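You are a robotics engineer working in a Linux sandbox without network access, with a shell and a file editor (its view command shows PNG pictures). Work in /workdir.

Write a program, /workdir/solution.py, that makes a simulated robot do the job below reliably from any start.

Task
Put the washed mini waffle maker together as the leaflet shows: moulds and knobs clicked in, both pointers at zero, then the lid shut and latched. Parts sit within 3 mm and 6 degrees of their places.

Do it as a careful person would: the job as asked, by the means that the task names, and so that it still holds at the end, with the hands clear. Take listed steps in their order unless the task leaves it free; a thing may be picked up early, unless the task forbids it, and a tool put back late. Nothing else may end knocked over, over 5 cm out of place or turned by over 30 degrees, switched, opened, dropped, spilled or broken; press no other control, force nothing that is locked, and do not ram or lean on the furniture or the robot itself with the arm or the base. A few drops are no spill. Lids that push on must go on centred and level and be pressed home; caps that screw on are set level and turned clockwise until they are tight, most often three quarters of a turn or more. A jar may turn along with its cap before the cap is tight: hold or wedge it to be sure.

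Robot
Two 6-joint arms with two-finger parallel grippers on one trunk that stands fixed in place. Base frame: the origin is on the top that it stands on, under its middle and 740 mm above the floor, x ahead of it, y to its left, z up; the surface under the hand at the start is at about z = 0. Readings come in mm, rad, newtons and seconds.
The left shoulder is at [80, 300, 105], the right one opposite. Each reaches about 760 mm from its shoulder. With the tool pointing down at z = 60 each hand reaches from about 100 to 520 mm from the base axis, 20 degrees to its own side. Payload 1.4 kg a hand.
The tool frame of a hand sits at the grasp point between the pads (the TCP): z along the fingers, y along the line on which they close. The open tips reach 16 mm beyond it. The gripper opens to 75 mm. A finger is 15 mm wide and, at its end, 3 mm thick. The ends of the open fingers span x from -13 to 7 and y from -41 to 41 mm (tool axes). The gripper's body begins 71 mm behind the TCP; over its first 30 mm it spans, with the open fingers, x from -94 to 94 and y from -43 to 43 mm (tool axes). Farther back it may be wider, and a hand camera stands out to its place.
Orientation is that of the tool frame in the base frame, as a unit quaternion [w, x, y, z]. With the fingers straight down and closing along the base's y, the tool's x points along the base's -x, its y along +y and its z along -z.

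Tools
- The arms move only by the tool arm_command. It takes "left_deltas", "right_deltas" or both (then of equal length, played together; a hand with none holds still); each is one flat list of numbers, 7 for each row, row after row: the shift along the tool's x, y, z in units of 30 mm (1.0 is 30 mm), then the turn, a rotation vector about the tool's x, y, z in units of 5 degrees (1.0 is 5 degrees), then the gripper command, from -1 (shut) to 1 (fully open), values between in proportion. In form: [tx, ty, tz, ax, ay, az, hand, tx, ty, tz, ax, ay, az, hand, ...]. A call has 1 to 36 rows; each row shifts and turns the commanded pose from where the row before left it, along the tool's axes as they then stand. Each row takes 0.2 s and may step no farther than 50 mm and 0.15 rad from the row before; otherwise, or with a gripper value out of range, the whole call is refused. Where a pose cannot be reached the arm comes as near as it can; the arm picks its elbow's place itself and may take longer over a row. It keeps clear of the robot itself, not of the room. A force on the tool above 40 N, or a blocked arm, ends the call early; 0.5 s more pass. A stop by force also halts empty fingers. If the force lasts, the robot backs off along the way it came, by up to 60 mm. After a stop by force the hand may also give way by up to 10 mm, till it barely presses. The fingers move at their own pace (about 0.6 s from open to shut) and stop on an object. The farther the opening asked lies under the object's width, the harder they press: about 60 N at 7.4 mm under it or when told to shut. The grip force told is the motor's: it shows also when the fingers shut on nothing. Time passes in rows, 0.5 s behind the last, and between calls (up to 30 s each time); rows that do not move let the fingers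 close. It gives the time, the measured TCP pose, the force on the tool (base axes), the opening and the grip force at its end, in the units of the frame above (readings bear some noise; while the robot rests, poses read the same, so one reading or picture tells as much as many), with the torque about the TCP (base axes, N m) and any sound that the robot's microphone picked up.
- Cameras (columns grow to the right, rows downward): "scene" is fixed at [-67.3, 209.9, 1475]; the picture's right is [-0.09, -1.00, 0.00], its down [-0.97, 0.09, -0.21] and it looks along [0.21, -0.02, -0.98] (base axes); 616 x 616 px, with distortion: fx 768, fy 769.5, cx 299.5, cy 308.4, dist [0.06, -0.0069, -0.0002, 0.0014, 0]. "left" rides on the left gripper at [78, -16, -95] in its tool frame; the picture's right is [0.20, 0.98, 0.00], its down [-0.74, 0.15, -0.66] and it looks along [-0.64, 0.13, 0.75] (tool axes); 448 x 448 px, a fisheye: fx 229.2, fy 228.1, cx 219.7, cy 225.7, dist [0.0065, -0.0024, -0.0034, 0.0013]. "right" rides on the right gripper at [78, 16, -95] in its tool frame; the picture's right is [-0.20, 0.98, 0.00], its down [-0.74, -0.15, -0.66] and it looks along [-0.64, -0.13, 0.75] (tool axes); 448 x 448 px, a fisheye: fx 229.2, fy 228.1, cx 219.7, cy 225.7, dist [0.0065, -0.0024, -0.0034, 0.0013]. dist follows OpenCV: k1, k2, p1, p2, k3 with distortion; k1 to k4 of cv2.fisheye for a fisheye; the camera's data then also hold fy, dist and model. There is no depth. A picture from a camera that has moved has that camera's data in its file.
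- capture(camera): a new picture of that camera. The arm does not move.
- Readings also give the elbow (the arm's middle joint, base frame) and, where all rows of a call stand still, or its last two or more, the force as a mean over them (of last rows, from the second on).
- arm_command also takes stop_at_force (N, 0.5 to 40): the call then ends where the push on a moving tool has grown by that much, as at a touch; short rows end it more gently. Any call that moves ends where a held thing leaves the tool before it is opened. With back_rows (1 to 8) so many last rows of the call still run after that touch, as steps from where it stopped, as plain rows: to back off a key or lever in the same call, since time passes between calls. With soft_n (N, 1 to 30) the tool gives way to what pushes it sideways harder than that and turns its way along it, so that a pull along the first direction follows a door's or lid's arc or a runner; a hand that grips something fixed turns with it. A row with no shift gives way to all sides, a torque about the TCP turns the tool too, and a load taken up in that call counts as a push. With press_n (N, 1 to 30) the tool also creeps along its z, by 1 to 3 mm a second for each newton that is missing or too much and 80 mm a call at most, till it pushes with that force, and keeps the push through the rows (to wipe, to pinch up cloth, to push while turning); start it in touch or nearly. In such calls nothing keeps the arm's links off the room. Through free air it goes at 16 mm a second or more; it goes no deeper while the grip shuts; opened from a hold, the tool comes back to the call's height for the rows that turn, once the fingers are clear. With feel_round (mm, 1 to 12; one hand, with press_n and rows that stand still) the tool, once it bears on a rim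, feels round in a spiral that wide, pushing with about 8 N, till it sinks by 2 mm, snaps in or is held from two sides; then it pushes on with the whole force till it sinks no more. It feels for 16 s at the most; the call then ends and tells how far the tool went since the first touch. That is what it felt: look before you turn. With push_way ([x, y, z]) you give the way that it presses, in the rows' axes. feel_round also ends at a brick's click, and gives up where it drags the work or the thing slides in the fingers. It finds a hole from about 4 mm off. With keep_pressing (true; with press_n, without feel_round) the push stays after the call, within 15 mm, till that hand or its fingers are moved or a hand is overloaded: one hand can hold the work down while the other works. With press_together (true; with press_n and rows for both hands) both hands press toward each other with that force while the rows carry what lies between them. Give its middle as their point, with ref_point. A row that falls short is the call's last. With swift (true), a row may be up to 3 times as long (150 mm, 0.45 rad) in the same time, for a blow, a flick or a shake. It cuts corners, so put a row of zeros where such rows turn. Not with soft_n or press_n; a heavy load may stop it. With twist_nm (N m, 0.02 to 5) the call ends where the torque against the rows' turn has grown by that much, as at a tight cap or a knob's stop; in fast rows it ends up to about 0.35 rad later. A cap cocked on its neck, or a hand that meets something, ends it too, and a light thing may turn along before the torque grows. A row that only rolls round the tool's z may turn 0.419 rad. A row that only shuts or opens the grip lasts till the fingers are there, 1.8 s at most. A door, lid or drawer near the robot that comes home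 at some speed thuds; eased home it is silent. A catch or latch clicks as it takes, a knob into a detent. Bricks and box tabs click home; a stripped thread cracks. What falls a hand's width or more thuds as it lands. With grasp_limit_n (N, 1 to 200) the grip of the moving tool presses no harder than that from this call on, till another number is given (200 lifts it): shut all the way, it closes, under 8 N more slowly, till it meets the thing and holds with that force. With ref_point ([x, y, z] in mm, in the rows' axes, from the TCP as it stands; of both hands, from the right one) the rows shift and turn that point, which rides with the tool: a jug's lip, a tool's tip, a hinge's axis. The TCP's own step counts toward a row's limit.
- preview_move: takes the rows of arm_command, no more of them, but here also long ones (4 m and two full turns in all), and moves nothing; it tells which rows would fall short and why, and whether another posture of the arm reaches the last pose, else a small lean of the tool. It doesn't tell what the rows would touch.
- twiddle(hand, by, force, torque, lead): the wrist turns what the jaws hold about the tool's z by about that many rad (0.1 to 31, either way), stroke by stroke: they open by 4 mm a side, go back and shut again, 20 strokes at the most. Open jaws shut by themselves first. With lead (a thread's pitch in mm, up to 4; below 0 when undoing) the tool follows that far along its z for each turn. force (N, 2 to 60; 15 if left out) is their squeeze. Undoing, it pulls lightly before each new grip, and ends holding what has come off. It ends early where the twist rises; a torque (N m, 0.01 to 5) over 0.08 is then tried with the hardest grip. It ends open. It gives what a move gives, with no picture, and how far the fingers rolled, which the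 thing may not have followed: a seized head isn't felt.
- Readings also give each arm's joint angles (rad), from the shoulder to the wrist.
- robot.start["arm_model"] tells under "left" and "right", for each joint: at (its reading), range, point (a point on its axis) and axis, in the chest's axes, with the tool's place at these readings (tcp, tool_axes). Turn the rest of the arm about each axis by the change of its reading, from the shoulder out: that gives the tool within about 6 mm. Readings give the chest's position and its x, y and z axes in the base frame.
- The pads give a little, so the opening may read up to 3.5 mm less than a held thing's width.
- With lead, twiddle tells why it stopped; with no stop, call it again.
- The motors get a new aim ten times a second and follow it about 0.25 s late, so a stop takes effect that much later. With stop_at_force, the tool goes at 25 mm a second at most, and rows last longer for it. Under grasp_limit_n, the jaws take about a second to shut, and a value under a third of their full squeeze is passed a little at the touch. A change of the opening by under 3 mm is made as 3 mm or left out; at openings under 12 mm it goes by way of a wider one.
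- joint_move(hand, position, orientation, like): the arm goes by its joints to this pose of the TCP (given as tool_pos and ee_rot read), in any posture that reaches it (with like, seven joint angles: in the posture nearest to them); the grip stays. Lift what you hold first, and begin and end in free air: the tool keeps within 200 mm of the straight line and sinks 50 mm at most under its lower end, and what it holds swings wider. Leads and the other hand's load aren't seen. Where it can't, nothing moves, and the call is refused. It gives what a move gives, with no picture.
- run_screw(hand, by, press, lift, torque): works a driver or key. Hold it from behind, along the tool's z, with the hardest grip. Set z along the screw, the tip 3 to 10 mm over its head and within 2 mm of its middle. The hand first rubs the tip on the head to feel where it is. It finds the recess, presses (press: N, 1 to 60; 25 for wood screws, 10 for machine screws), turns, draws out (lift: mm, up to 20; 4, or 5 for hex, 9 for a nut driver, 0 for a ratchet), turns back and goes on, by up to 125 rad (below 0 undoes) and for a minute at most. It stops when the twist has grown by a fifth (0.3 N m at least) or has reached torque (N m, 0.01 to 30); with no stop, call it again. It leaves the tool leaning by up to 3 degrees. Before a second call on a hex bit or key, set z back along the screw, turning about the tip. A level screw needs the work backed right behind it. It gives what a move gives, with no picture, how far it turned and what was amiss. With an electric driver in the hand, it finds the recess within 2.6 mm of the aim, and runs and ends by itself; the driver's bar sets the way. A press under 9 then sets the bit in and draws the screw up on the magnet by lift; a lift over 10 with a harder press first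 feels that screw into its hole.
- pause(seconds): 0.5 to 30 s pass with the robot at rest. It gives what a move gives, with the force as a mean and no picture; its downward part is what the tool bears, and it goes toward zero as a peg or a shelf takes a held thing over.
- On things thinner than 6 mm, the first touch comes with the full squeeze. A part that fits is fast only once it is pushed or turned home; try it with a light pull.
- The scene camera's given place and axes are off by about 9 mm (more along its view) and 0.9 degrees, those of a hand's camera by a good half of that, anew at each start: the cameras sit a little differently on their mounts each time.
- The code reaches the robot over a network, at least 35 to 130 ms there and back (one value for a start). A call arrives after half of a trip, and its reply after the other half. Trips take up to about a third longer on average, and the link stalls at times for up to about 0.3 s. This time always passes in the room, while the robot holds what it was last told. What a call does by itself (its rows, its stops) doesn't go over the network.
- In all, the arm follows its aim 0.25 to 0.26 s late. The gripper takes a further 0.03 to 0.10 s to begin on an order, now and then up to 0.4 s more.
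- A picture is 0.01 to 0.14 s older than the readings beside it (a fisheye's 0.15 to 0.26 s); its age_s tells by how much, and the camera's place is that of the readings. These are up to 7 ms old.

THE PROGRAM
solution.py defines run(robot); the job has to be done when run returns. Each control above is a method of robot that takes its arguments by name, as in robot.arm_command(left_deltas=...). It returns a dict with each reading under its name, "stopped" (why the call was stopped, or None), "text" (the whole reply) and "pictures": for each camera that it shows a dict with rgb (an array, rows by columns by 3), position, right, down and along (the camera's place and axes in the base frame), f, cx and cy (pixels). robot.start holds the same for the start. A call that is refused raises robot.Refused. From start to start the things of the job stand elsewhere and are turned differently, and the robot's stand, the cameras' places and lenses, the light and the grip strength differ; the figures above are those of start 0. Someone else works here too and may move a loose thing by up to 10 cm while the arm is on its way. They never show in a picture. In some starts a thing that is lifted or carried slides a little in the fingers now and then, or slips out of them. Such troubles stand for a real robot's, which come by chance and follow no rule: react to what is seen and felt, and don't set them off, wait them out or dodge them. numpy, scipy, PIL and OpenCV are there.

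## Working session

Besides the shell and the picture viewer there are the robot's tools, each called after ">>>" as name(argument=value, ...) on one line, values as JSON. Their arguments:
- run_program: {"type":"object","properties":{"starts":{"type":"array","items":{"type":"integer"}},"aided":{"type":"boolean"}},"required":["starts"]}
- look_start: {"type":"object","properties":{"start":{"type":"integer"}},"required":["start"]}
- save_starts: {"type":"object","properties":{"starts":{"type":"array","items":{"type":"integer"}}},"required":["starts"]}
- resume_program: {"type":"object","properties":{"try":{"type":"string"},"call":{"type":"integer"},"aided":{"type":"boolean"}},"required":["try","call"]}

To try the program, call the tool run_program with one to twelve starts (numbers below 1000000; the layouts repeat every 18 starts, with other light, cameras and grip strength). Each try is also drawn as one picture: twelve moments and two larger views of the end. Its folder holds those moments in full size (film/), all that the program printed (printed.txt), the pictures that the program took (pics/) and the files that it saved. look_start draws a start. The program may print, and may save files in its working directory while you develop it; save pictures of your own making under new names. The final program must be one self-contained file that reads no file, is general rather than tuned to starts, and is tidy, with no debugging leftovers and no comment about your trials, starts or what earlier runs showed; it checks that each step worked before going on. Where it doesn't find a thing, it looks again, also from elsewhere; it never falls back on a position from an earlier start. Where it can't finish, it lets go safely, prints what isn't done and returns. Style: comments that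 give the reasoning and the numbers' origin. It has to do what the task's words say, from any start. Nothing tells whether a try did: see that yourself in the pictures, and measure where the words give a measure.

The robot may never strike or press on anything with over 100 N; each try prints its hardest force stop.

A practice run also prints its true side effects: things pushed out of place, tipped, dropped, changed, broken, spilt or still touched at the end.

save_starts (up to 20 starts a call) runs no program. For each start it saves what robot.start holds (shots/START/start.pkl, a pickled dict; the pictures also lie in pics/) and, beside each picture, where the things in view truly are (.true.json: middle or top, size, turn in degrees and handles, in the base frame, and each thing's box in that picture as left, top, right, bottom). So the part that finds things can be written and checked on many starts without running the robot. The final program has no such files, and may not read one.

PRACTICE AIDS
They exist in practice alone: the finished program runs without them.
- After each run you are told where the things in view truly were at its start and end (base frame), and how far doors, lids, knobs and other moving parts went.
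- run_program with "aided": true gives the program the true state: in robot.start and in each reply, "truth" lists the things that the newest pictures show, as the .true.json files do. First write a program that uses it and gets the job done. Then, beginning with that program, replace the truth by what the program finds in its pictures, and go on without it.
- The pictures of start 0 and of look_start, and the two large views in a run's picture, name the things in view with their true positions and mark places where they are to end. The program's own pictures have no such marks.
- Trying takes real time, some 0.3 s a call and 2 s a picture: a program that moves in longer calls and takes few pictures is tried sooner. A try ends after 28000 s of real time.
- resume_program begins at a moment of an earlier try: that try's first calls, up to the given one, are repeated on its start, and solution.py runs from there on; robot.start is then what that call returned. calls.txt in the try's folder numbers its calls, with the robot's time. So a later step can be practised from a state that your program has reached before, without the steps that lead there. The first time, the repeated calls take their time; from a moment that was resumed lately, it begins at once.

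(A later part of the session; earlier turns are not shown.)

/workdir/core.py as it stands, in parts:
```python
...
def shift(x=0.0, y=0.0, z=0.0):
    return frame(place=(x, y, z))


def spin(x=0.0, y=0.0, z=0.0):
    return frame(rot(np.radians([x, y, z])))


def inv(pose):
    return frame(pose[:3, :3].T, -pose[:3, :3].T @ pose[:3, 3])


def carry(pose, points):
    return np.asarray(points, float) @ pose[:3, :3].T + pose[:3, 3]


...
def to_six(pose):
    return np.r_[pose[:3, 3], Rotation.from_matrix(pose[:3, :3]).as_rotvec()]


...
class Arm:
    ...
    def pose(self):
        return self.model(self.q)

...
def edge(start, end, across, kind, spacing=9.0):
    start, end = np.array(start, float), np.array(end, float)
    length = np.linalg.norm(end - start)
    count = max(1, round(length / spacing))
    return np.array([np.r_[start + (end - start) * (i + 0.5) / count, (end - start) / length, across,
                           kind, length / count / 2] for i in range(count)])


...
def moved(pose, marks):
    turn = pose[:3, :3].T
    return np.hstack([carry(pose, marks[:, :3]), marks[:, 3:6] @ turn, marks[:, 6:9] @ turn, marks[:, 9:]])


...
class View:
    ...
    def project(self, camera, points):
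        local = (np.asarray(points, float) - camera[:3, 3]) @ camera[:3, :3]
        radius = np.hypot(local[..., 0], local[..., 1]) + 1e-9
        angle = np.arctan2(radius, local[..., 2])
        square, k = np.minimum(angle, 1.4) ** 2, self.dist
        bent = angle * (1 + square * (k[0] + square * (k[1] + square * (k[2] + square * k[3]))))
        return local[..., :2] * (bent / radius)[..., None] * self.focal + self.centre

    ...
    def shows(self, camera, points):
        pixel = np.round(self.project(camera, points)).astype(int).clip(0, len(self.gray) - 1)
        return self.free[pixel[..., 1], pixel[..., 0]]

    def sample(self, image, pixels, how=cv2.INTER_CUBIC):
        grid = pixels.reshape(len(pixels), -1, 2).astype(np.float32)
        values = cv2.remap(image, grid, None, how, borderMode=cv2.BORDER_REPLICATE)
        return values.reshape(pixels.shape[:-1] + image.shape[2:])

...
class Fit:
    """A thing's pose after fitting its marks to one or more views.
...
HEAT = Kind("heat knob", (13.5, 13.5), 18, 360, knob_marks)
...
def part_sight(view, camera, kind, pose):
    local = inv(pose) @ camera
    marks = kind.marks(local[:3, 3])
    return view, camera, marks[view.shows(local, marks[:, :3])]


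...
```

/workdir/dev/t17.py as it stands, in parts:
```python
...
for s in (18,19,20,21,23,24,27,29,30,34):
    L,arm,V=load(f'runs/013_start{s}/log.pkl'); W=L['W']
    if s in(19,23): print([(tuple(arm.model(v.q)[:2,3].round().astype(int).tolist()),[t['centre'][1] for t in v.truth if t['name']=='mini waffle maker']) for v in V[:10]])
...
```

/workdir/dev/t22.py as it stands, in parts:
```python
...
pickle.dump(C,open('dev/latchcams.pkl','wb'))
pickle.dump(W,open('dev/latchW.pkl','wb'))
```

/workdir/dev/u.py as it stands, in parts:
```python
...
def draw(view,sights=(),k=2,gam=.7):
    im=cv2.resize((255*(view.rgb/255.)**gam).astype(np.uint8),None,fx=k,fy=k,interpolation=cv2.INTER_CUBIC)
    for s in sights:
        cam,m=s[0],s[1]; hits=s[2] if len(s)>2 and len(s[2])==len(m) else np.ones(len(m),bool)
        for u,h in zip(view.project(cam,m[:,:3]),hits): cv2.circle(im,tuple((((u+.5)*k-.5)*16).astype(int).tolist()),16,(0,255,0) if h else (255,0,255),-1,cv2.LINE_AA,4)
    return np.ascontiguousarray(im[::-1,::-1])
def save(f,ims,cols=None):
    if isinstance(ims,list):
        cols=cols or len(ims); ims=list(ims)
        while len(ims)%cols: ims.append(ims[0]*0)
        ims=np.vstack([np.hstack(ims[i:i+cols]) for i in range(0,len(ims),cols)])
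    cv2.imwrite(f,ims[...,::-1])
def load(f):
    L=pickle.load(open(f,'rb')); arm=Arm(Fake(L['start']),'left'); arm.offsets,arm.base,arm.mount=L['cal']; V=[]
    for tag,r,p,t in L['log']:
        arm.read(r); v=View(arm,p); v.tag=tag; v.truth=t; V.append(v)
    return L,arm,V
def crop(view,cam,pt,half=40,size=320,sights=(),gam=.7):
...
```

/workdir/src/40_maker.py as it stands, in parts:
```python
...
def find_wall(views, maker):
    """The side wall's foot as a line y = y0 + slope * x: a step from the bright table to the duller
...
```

View /workdir/v/a.png

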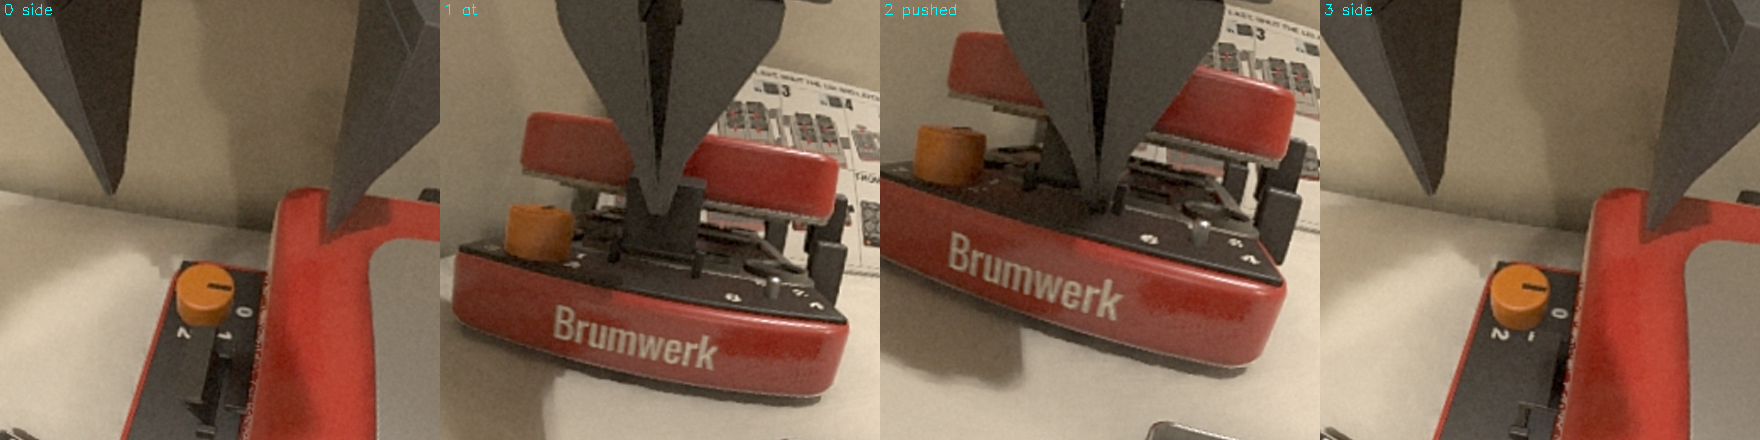

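View /workdir/runs/024_start29/film.png

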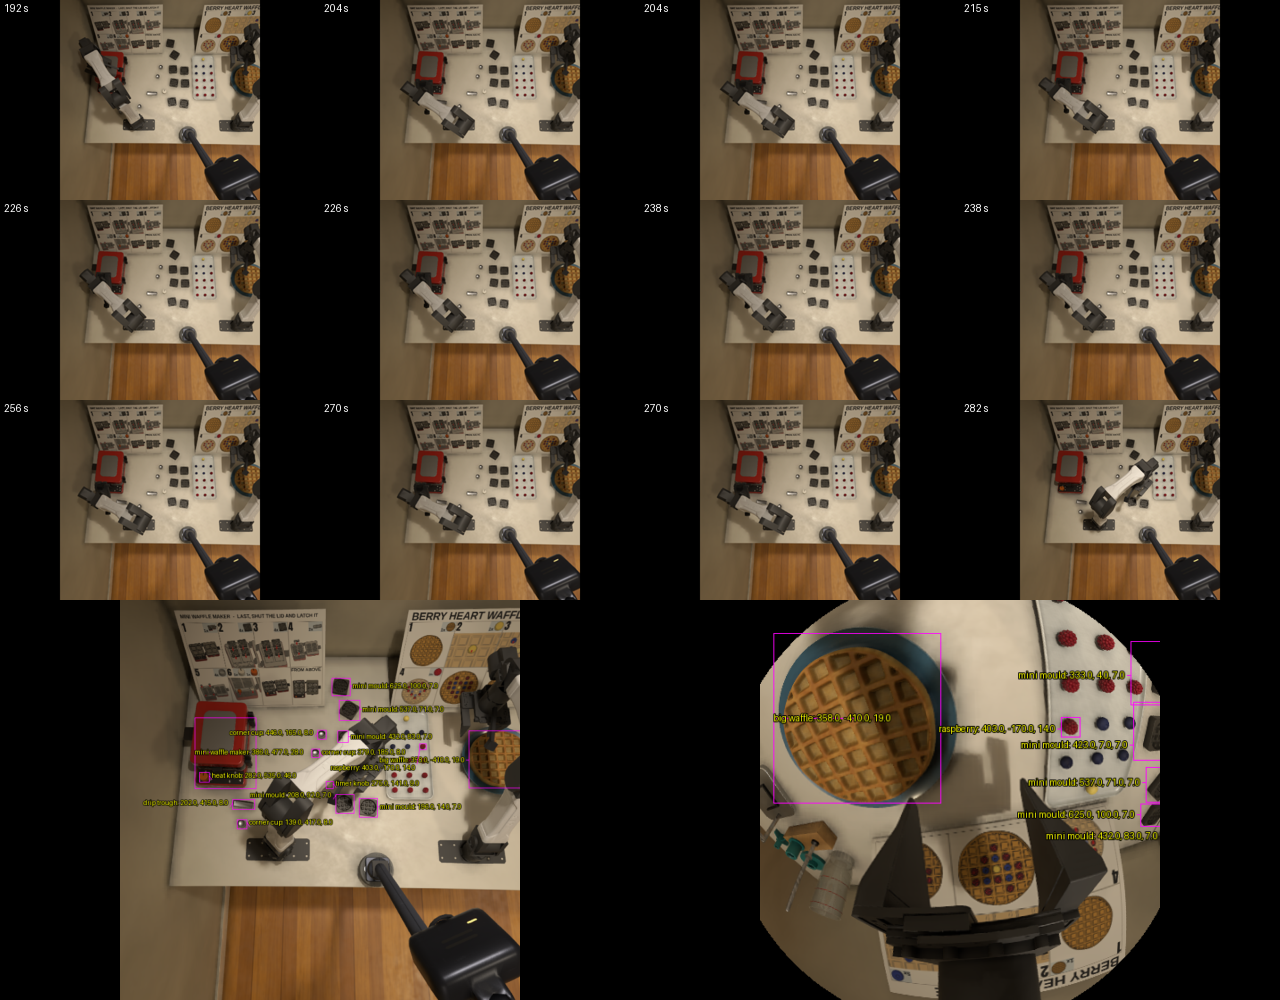

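```bash
cd /workdir && cat > dev/t23.py <<'E'
from u import *
L,arm,V=load('runs/024_start29/log.pkl'); W=shift(4,-1)@pickle.load(open('dev/latchW.pkl','rb'))
def box(x0,x1,y0,y1,z0,z1):
    E=[]
    for y in (y0,y1):
        for z in (z0,z1): E.append(edge((x0,y,z),(x1,y,z),(0,0,0),0,2))
    for x in (x0,x1):
        for z in (z0,z1): E.append(edge((x,y0,z),(x,y1,z),(0,0,0),0,2))
        for y in (y0,y1): E.append(edge((x,y,z0),(x,y,z1),(0,0,0),0,2))
    return np.vstack(E)
ims=[]
for i in (0,3):
    v=V[i]; ft=Fit(lambda P:[part_sight(v,v.camera,HEAT,P)],W@shift(-130,46.6,37),(5,5,.5,.1,.1,.1),(8,5,3,2)); P=shift(*(ft.pose[:3,3]-carry(W,(-130,46.6,37))))@W; print(to_six(inv(W)@P))
    c=inv(P)@v.camera
    M=moved(shift(-114.5,0,45.5)@spin(y=90),np.vstack([box(-32.5,0,-15,15,-2,2),box(-32.5,-29,-15,15,2,10.5)]))
    ims+=[crop(v,c,np.array([-120,0,60.]),45,440,[],gam=.45),crop(v,c,np.array([-120,0,60.]),45,440,[(c,M)],gam=.45)]
save('v/a.png',ims,4)
E
python dev/t23.py
```

```text
[-2.09  1.03  0.12  0.    0.    0.  ]
[-1.91  0.96  0.11  0.    0.    0.  ]
```

View /workdir/v/a.png

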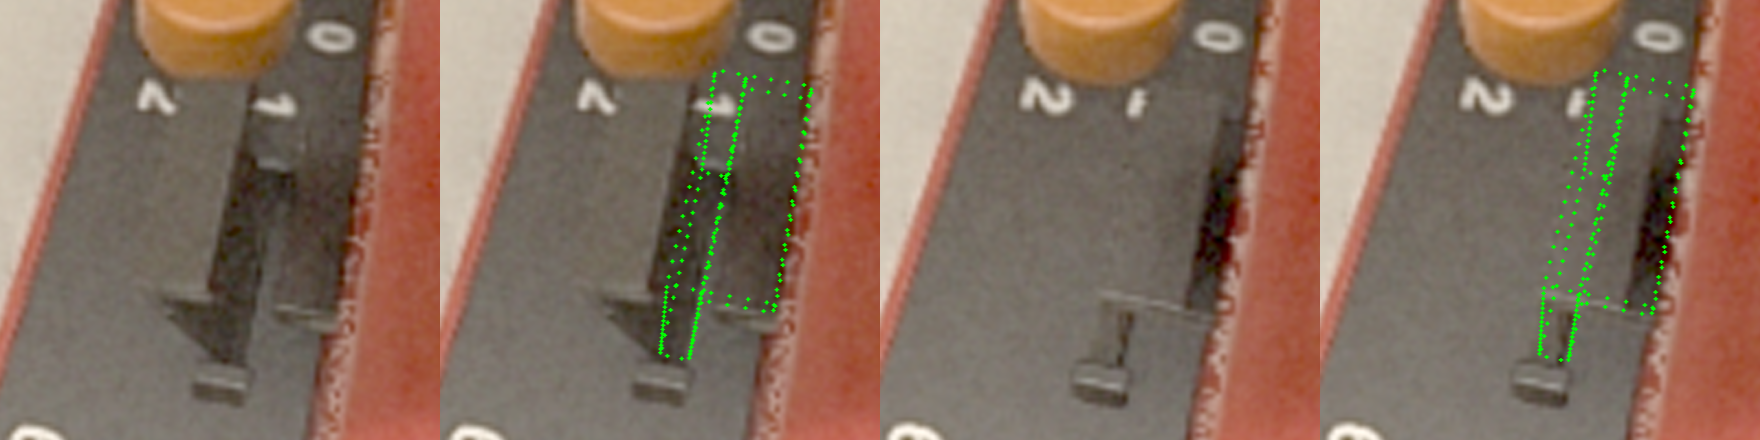

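```bash
cd /workdir && grep -rl -i "latch" shots runs start0 --include=*.json --include=*.txt | head; python - <<'E'
import json,glob,collections
c=collections.Counter(); ex={}
for f in glob.glob('shots/*/pics/*.true.json'):
    t=json.load(open(f)); t=t.get('things',t) if isinstance(t,dict) else t
    for x in t: c[x['name']]+=1; ex[x['name']]=x
print(c)
for k in ex:
    if 'maker' in k or 'latch' in k: print(ex[k])
E
```

```text
Counter({'mini mould': 432, 'corner cup': 213, 'drip trough': 108, 'mini waffle maker': 54, 'heat knob': 54, 'timer knob': 3})
{'name': 'mini waffle maker', 'centre': [385.0, 391.0, 28.0], 'size': [177.0, 256.0, 55.0], 'yaw': -82.0, 'tilt': 0, 'foot_top_z': [0.0, 56.0], 'box': [218, 8, 456, 271]}
```

```bash
cd /workdir
cat dev/t14.py; python - <<'E'
import sys; sys.path.insert(0,'dev')
from u import *
L,arm,V=load('runs/013_start24/log.pkl'); print(L.keys(),[v.tag for v in V]); print(L['G'][:3,3])
save('v/a.png',[draw(v,k=1) for v in V],5)
E
```

```text
from u import *
NM={'mini mould':MOULD,'drip trough':TROUGH,'corner cup':CUP,'heat knob':TIMER,'timer knob':TIMER}
R={}; good=[]
for s in (0,4,7,10):
    L,arm,V=load(f'runs/009_start{s}/log.pkl'); t0=time.time()
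    for v in V:
        if v.tag=='maker': continue
        tr=[(NM[t['name']],(L['G']@flat(*t['centre'][:2]))) for t in v.truth if t['name'] in NM]
        for k,P,sc in candidates(v):
            if k is TIMER: P=P@spin(z=pointer_of(v,v.camera,P)[0])
            ft=fit_part(v,k,P,sink=3)
            ok=any(k is k2 and gap(P,Q)<26 for k2,Q in tr)
            R.setdefault((k.name,ok),[]).append((sc,ft.share,ft.count,ft.pose[2,3]))
            if ok and ft.share>.6: good.append((s,V.index(v),k.name,ft.pose,ft.share,ft.count))
    print(time.time()-t0,len(V))
for k in sorted(R): print(k,len(R[k]),*np.percentile(R[k],[5,25,50,75,95],axis=0).T)
pickle.dump(good,open('dev/p1.pkl','wb'))
dict_keys(['start', 'log', 'W', 'G', 'cal']) ['survey', 'survey', 'survey', 'survey', 'survey', 'survey', 'survey', 'survey', 'maker', 'maker', 'maker', 'maker', 'maker', 'maker']
[0. 0. 0.]
```

View /workdir/v/a.png

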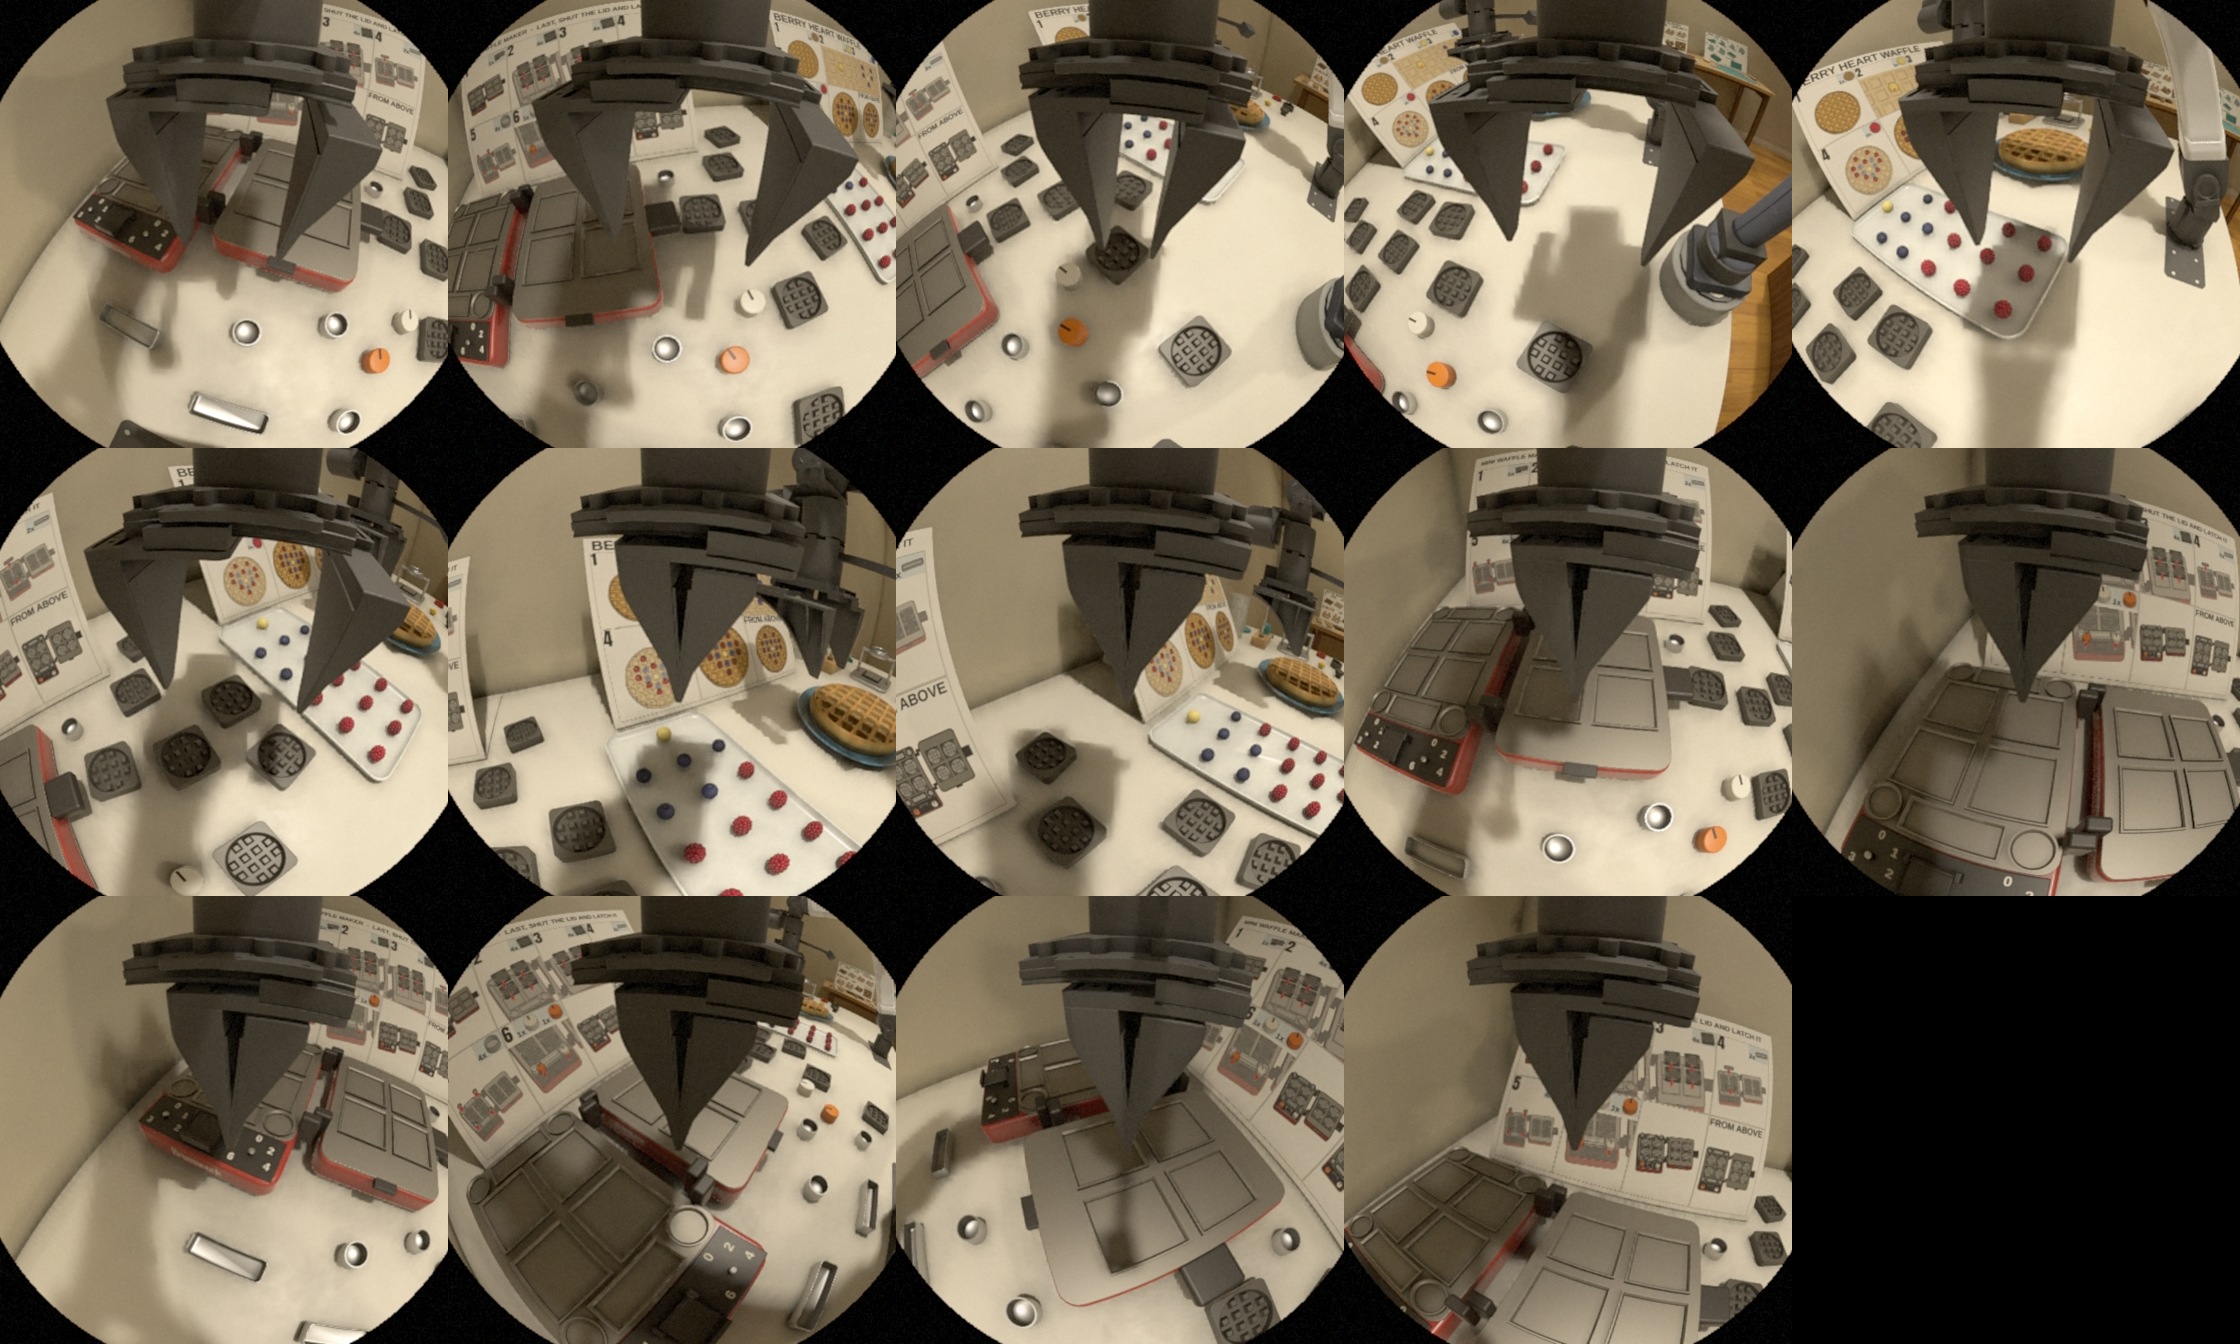

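```bash
cd /workdir && cat > dev/t24.py <<'E'
from u import *
sets=[f'runs/009_start{s}' for s in (0,4,7,10)]+[f'runs/013_start{s}' for s in (18,19,20,21,23,24,27,29,30,34)]
ims=[]
for f in sets:
    L,arm,V=load(f+'/log.pkl'); W=L['W']; _,wy,_=find_wall(V,W); t0=time.time()
    ys=np.arange(wy-600,wy,3.); ss=np.arange(0,330,3.); Y,S=np.meshgrid(ys,ss)
    ink=[]
    for v in V:
        g=np.log(v.gray+10); ink.append(np.clip(cv2.GaussianBlur(g,(0,0),1.5)-cv2.GaussianBlur(g,(0,0),6),-.2,.2))
    def stack(x0,lean,yaw,imgs):
        P=np.stack([x0+S*np.sin(np.radians(lean))+yaw*(Y-wy+250),Y,S*np.cos(np.radians(lean))],-1)
        A=[];M=[]
        for v,im in zip(V,imgs):
            c=v.camera
            if c[0,2]<.2: continue
            m=v.shows(c,P)&(np.linalg.norm(P-c[:3,3],axis=2)<420); M.append(m); A.append(v.sample(im,v.project(c,P),cv2.INTER_LINEAR)*m)
        return np.array(A),np.array(M)
    def sc(x0,lean,yaw=0):
        A,M=stack(x0,lean,yaw,ink); n=M.sum(0)
        return ((A.sum(0)**2-(A**2).sum(0))/np.maximum(n-1,1)).sum()/((A**2).sum(0)*(n>1)).sum()
    best=max((sc(x,20),x,20,0) for x in np.arange(W[0,3]+90,W[0,3]+260,8))
    for it in range(2): best=max((sc(best[1]+dx,best[2]+dl,best[3]),best[1]+dx,best[2]+dl,best[3]) for dx in (-3,0,3) for dl in (-2,0,2))
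    best=max((sc(best[1],best[2],y),best[1],best[2],y) for y in (-.04,-.02,0,.02,.04))
    print(f[-7:],np.array(best),'from maker %.0f'%(best[1]-W[0,3]),'wall %.0f %.0f'%(wy,wy-W[1,3]),'%.1fs'%(time.time()-t0))
    A,M=stack(*best[1:],[v.gray for v in V]); ims.append(np.repeat((A.sum(0)/np.maximum(M.sum(0),1))[::-1,::-1,None],3,2).astype(np.uint8))
save('v/a.png',[cv2.resize(i,(400,220)) for i in ims],4)
E
python dev/t24.py
```

```text
_start0 [  0.64 544.73  24.    -0.02] from maker 148 wall 623 109 3.0s
_start4 [  0.68 551.39  24.     0.  ] from maker 143 wall 530 104 2.7s
_start7 [  0.66 532.78  24.     0.  ] from maker 172 wall 531 127 2.4s
start10 [  0.71 563.98  24.    -0.04] from maker 164 wall 526 104 2.2s
start18 [  0.63 545.71  24.    -0.02] from maker 148 wall 626 109 1.3s
start19 [  0.74 561.81  24.    -0.02] from maker 172 wall 529 176 1.2s
start20 [  0.71 558.83  24.    -0.02] from maker 180 wall 529 119 1.6s
start21 [  0.65 550.64  24.     0.  ] from maker 148 wall 623 111 1.7s
start23 [  0.67 537.77  24.     0.  ] from maker 164 wall 526 159 1.6s
start24 [  0.58 546.45  24.    -0.04] from maker 154 wall 634 132 1.7s
start27 [  0.59 546.97  24.    -0.04] from maker 154 wall 621 132 1.7s
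start29 [  0.6  567.07  24.    -0.02] from maker 149 wall 633 146 1.6s
start30 [  0.73 556.11  24.     0.  ] from maker 167 wall 629 124 1.6s
start34 [  0.67 558.59  24.    -0.02] from maker 146 wall 520 109 1.6s
```

View /workdir/v/a.png

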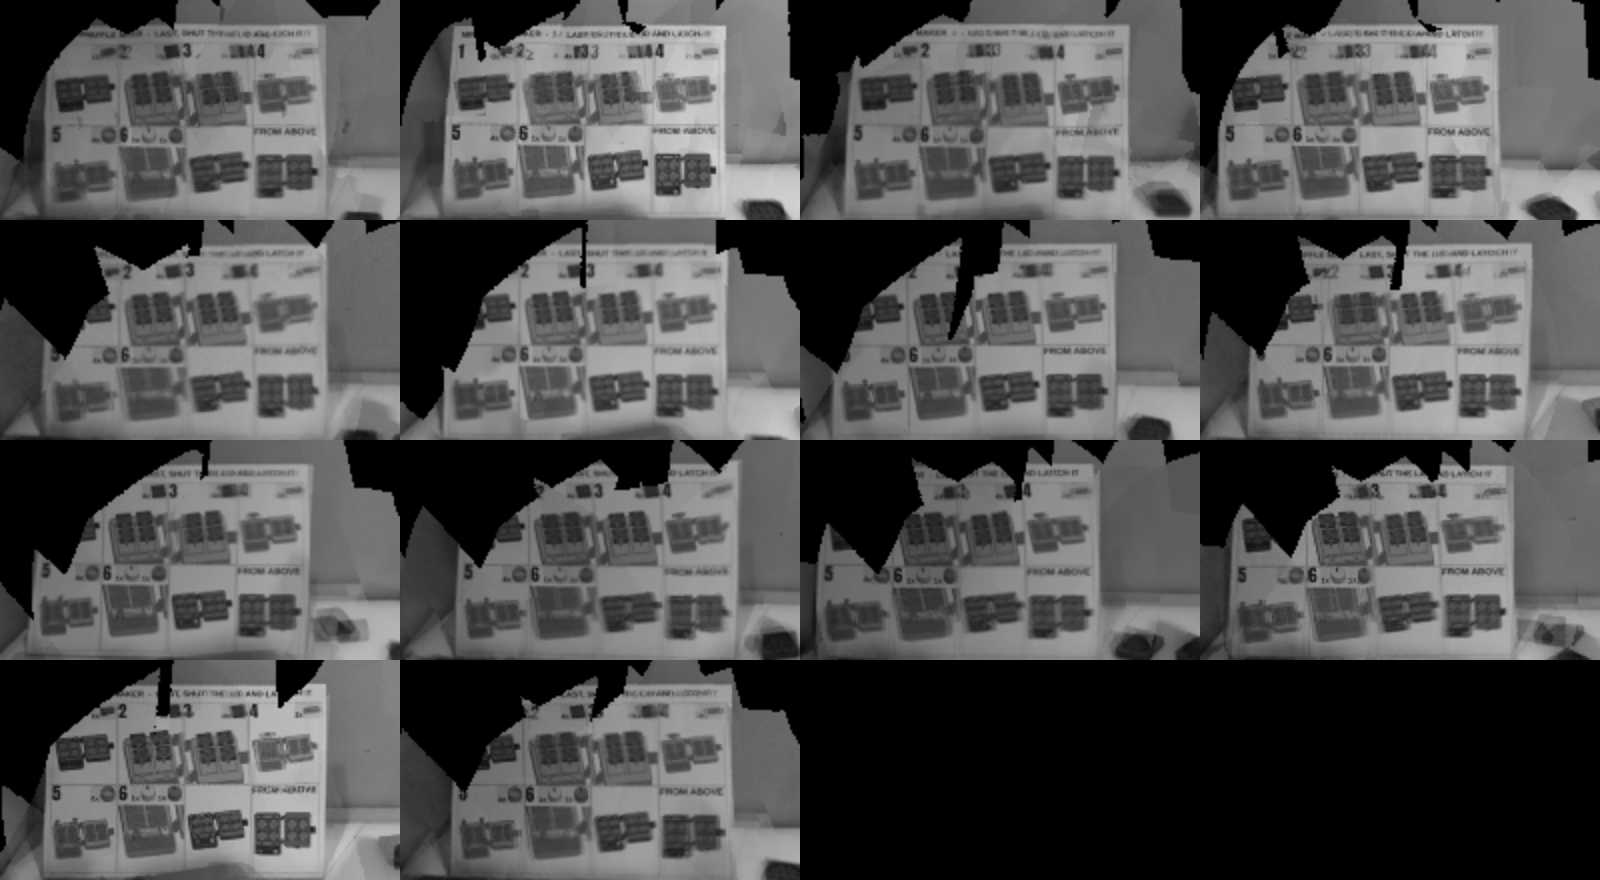

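```bash
cd /workdir; ls; ls src dev runs; wc -l src/*.py
```

```text
__pycache__
core.py
dev
pics
runs
shots
solution.py
src
start0
v
dev:
__pycache__
a1.pkl
a2.pkl
aba.py
aba2.py
aba3.py
aba4.py
aba5.py
ba.py
ba2.py
build.py
c0.pkl
c1.pkl
crop.py
edge.py
g1.pkl
gba.py
kin.py
latchW.pkl
latchcams.pkl
m.py
mont.py
p1.pkl
plot.py
show.py
t1.py
t10.py
t11.py
t12.py
t13.py
t14.py
t15.py
t16.py
t17.py
t18.py
t19.py
t2.py
t20.py
t21.py
t22.py
t23.py
t24.py
t3.py
t4.py
t5.py
t6.py
t7.py
t8.py
t9.py
u.py
vis.py
x.py

runs:
002_start1
003_start1
004_start1
005_start1
006_start0
006_start2
006_start3
006_start5
006_start6
006_start9
007_start0
007_start4
008_start0
009_start0
009_start10
009_start4
009_start7
010_start0
011_start0
012_start0
013_start18
013_start19
013_start20
013_start21
013_start23
013_start24
013_start27
013_start29
013_start30
013_start34
014_start0
015_start29
016_start29
017_start29
018_start29
019_start29
020_start29
021_start29
022_start29
023_start29
024_start29

src:
10_geometry.py
20_arm.py
30_vision.py
40_maker.py
50_parts.py
   73 src/10_geometry.py
  224 src/20_arm.py
  187 src/30_vision.py
  115 src/40_maker.py
  106 src/50_parts.py
  705 total
```

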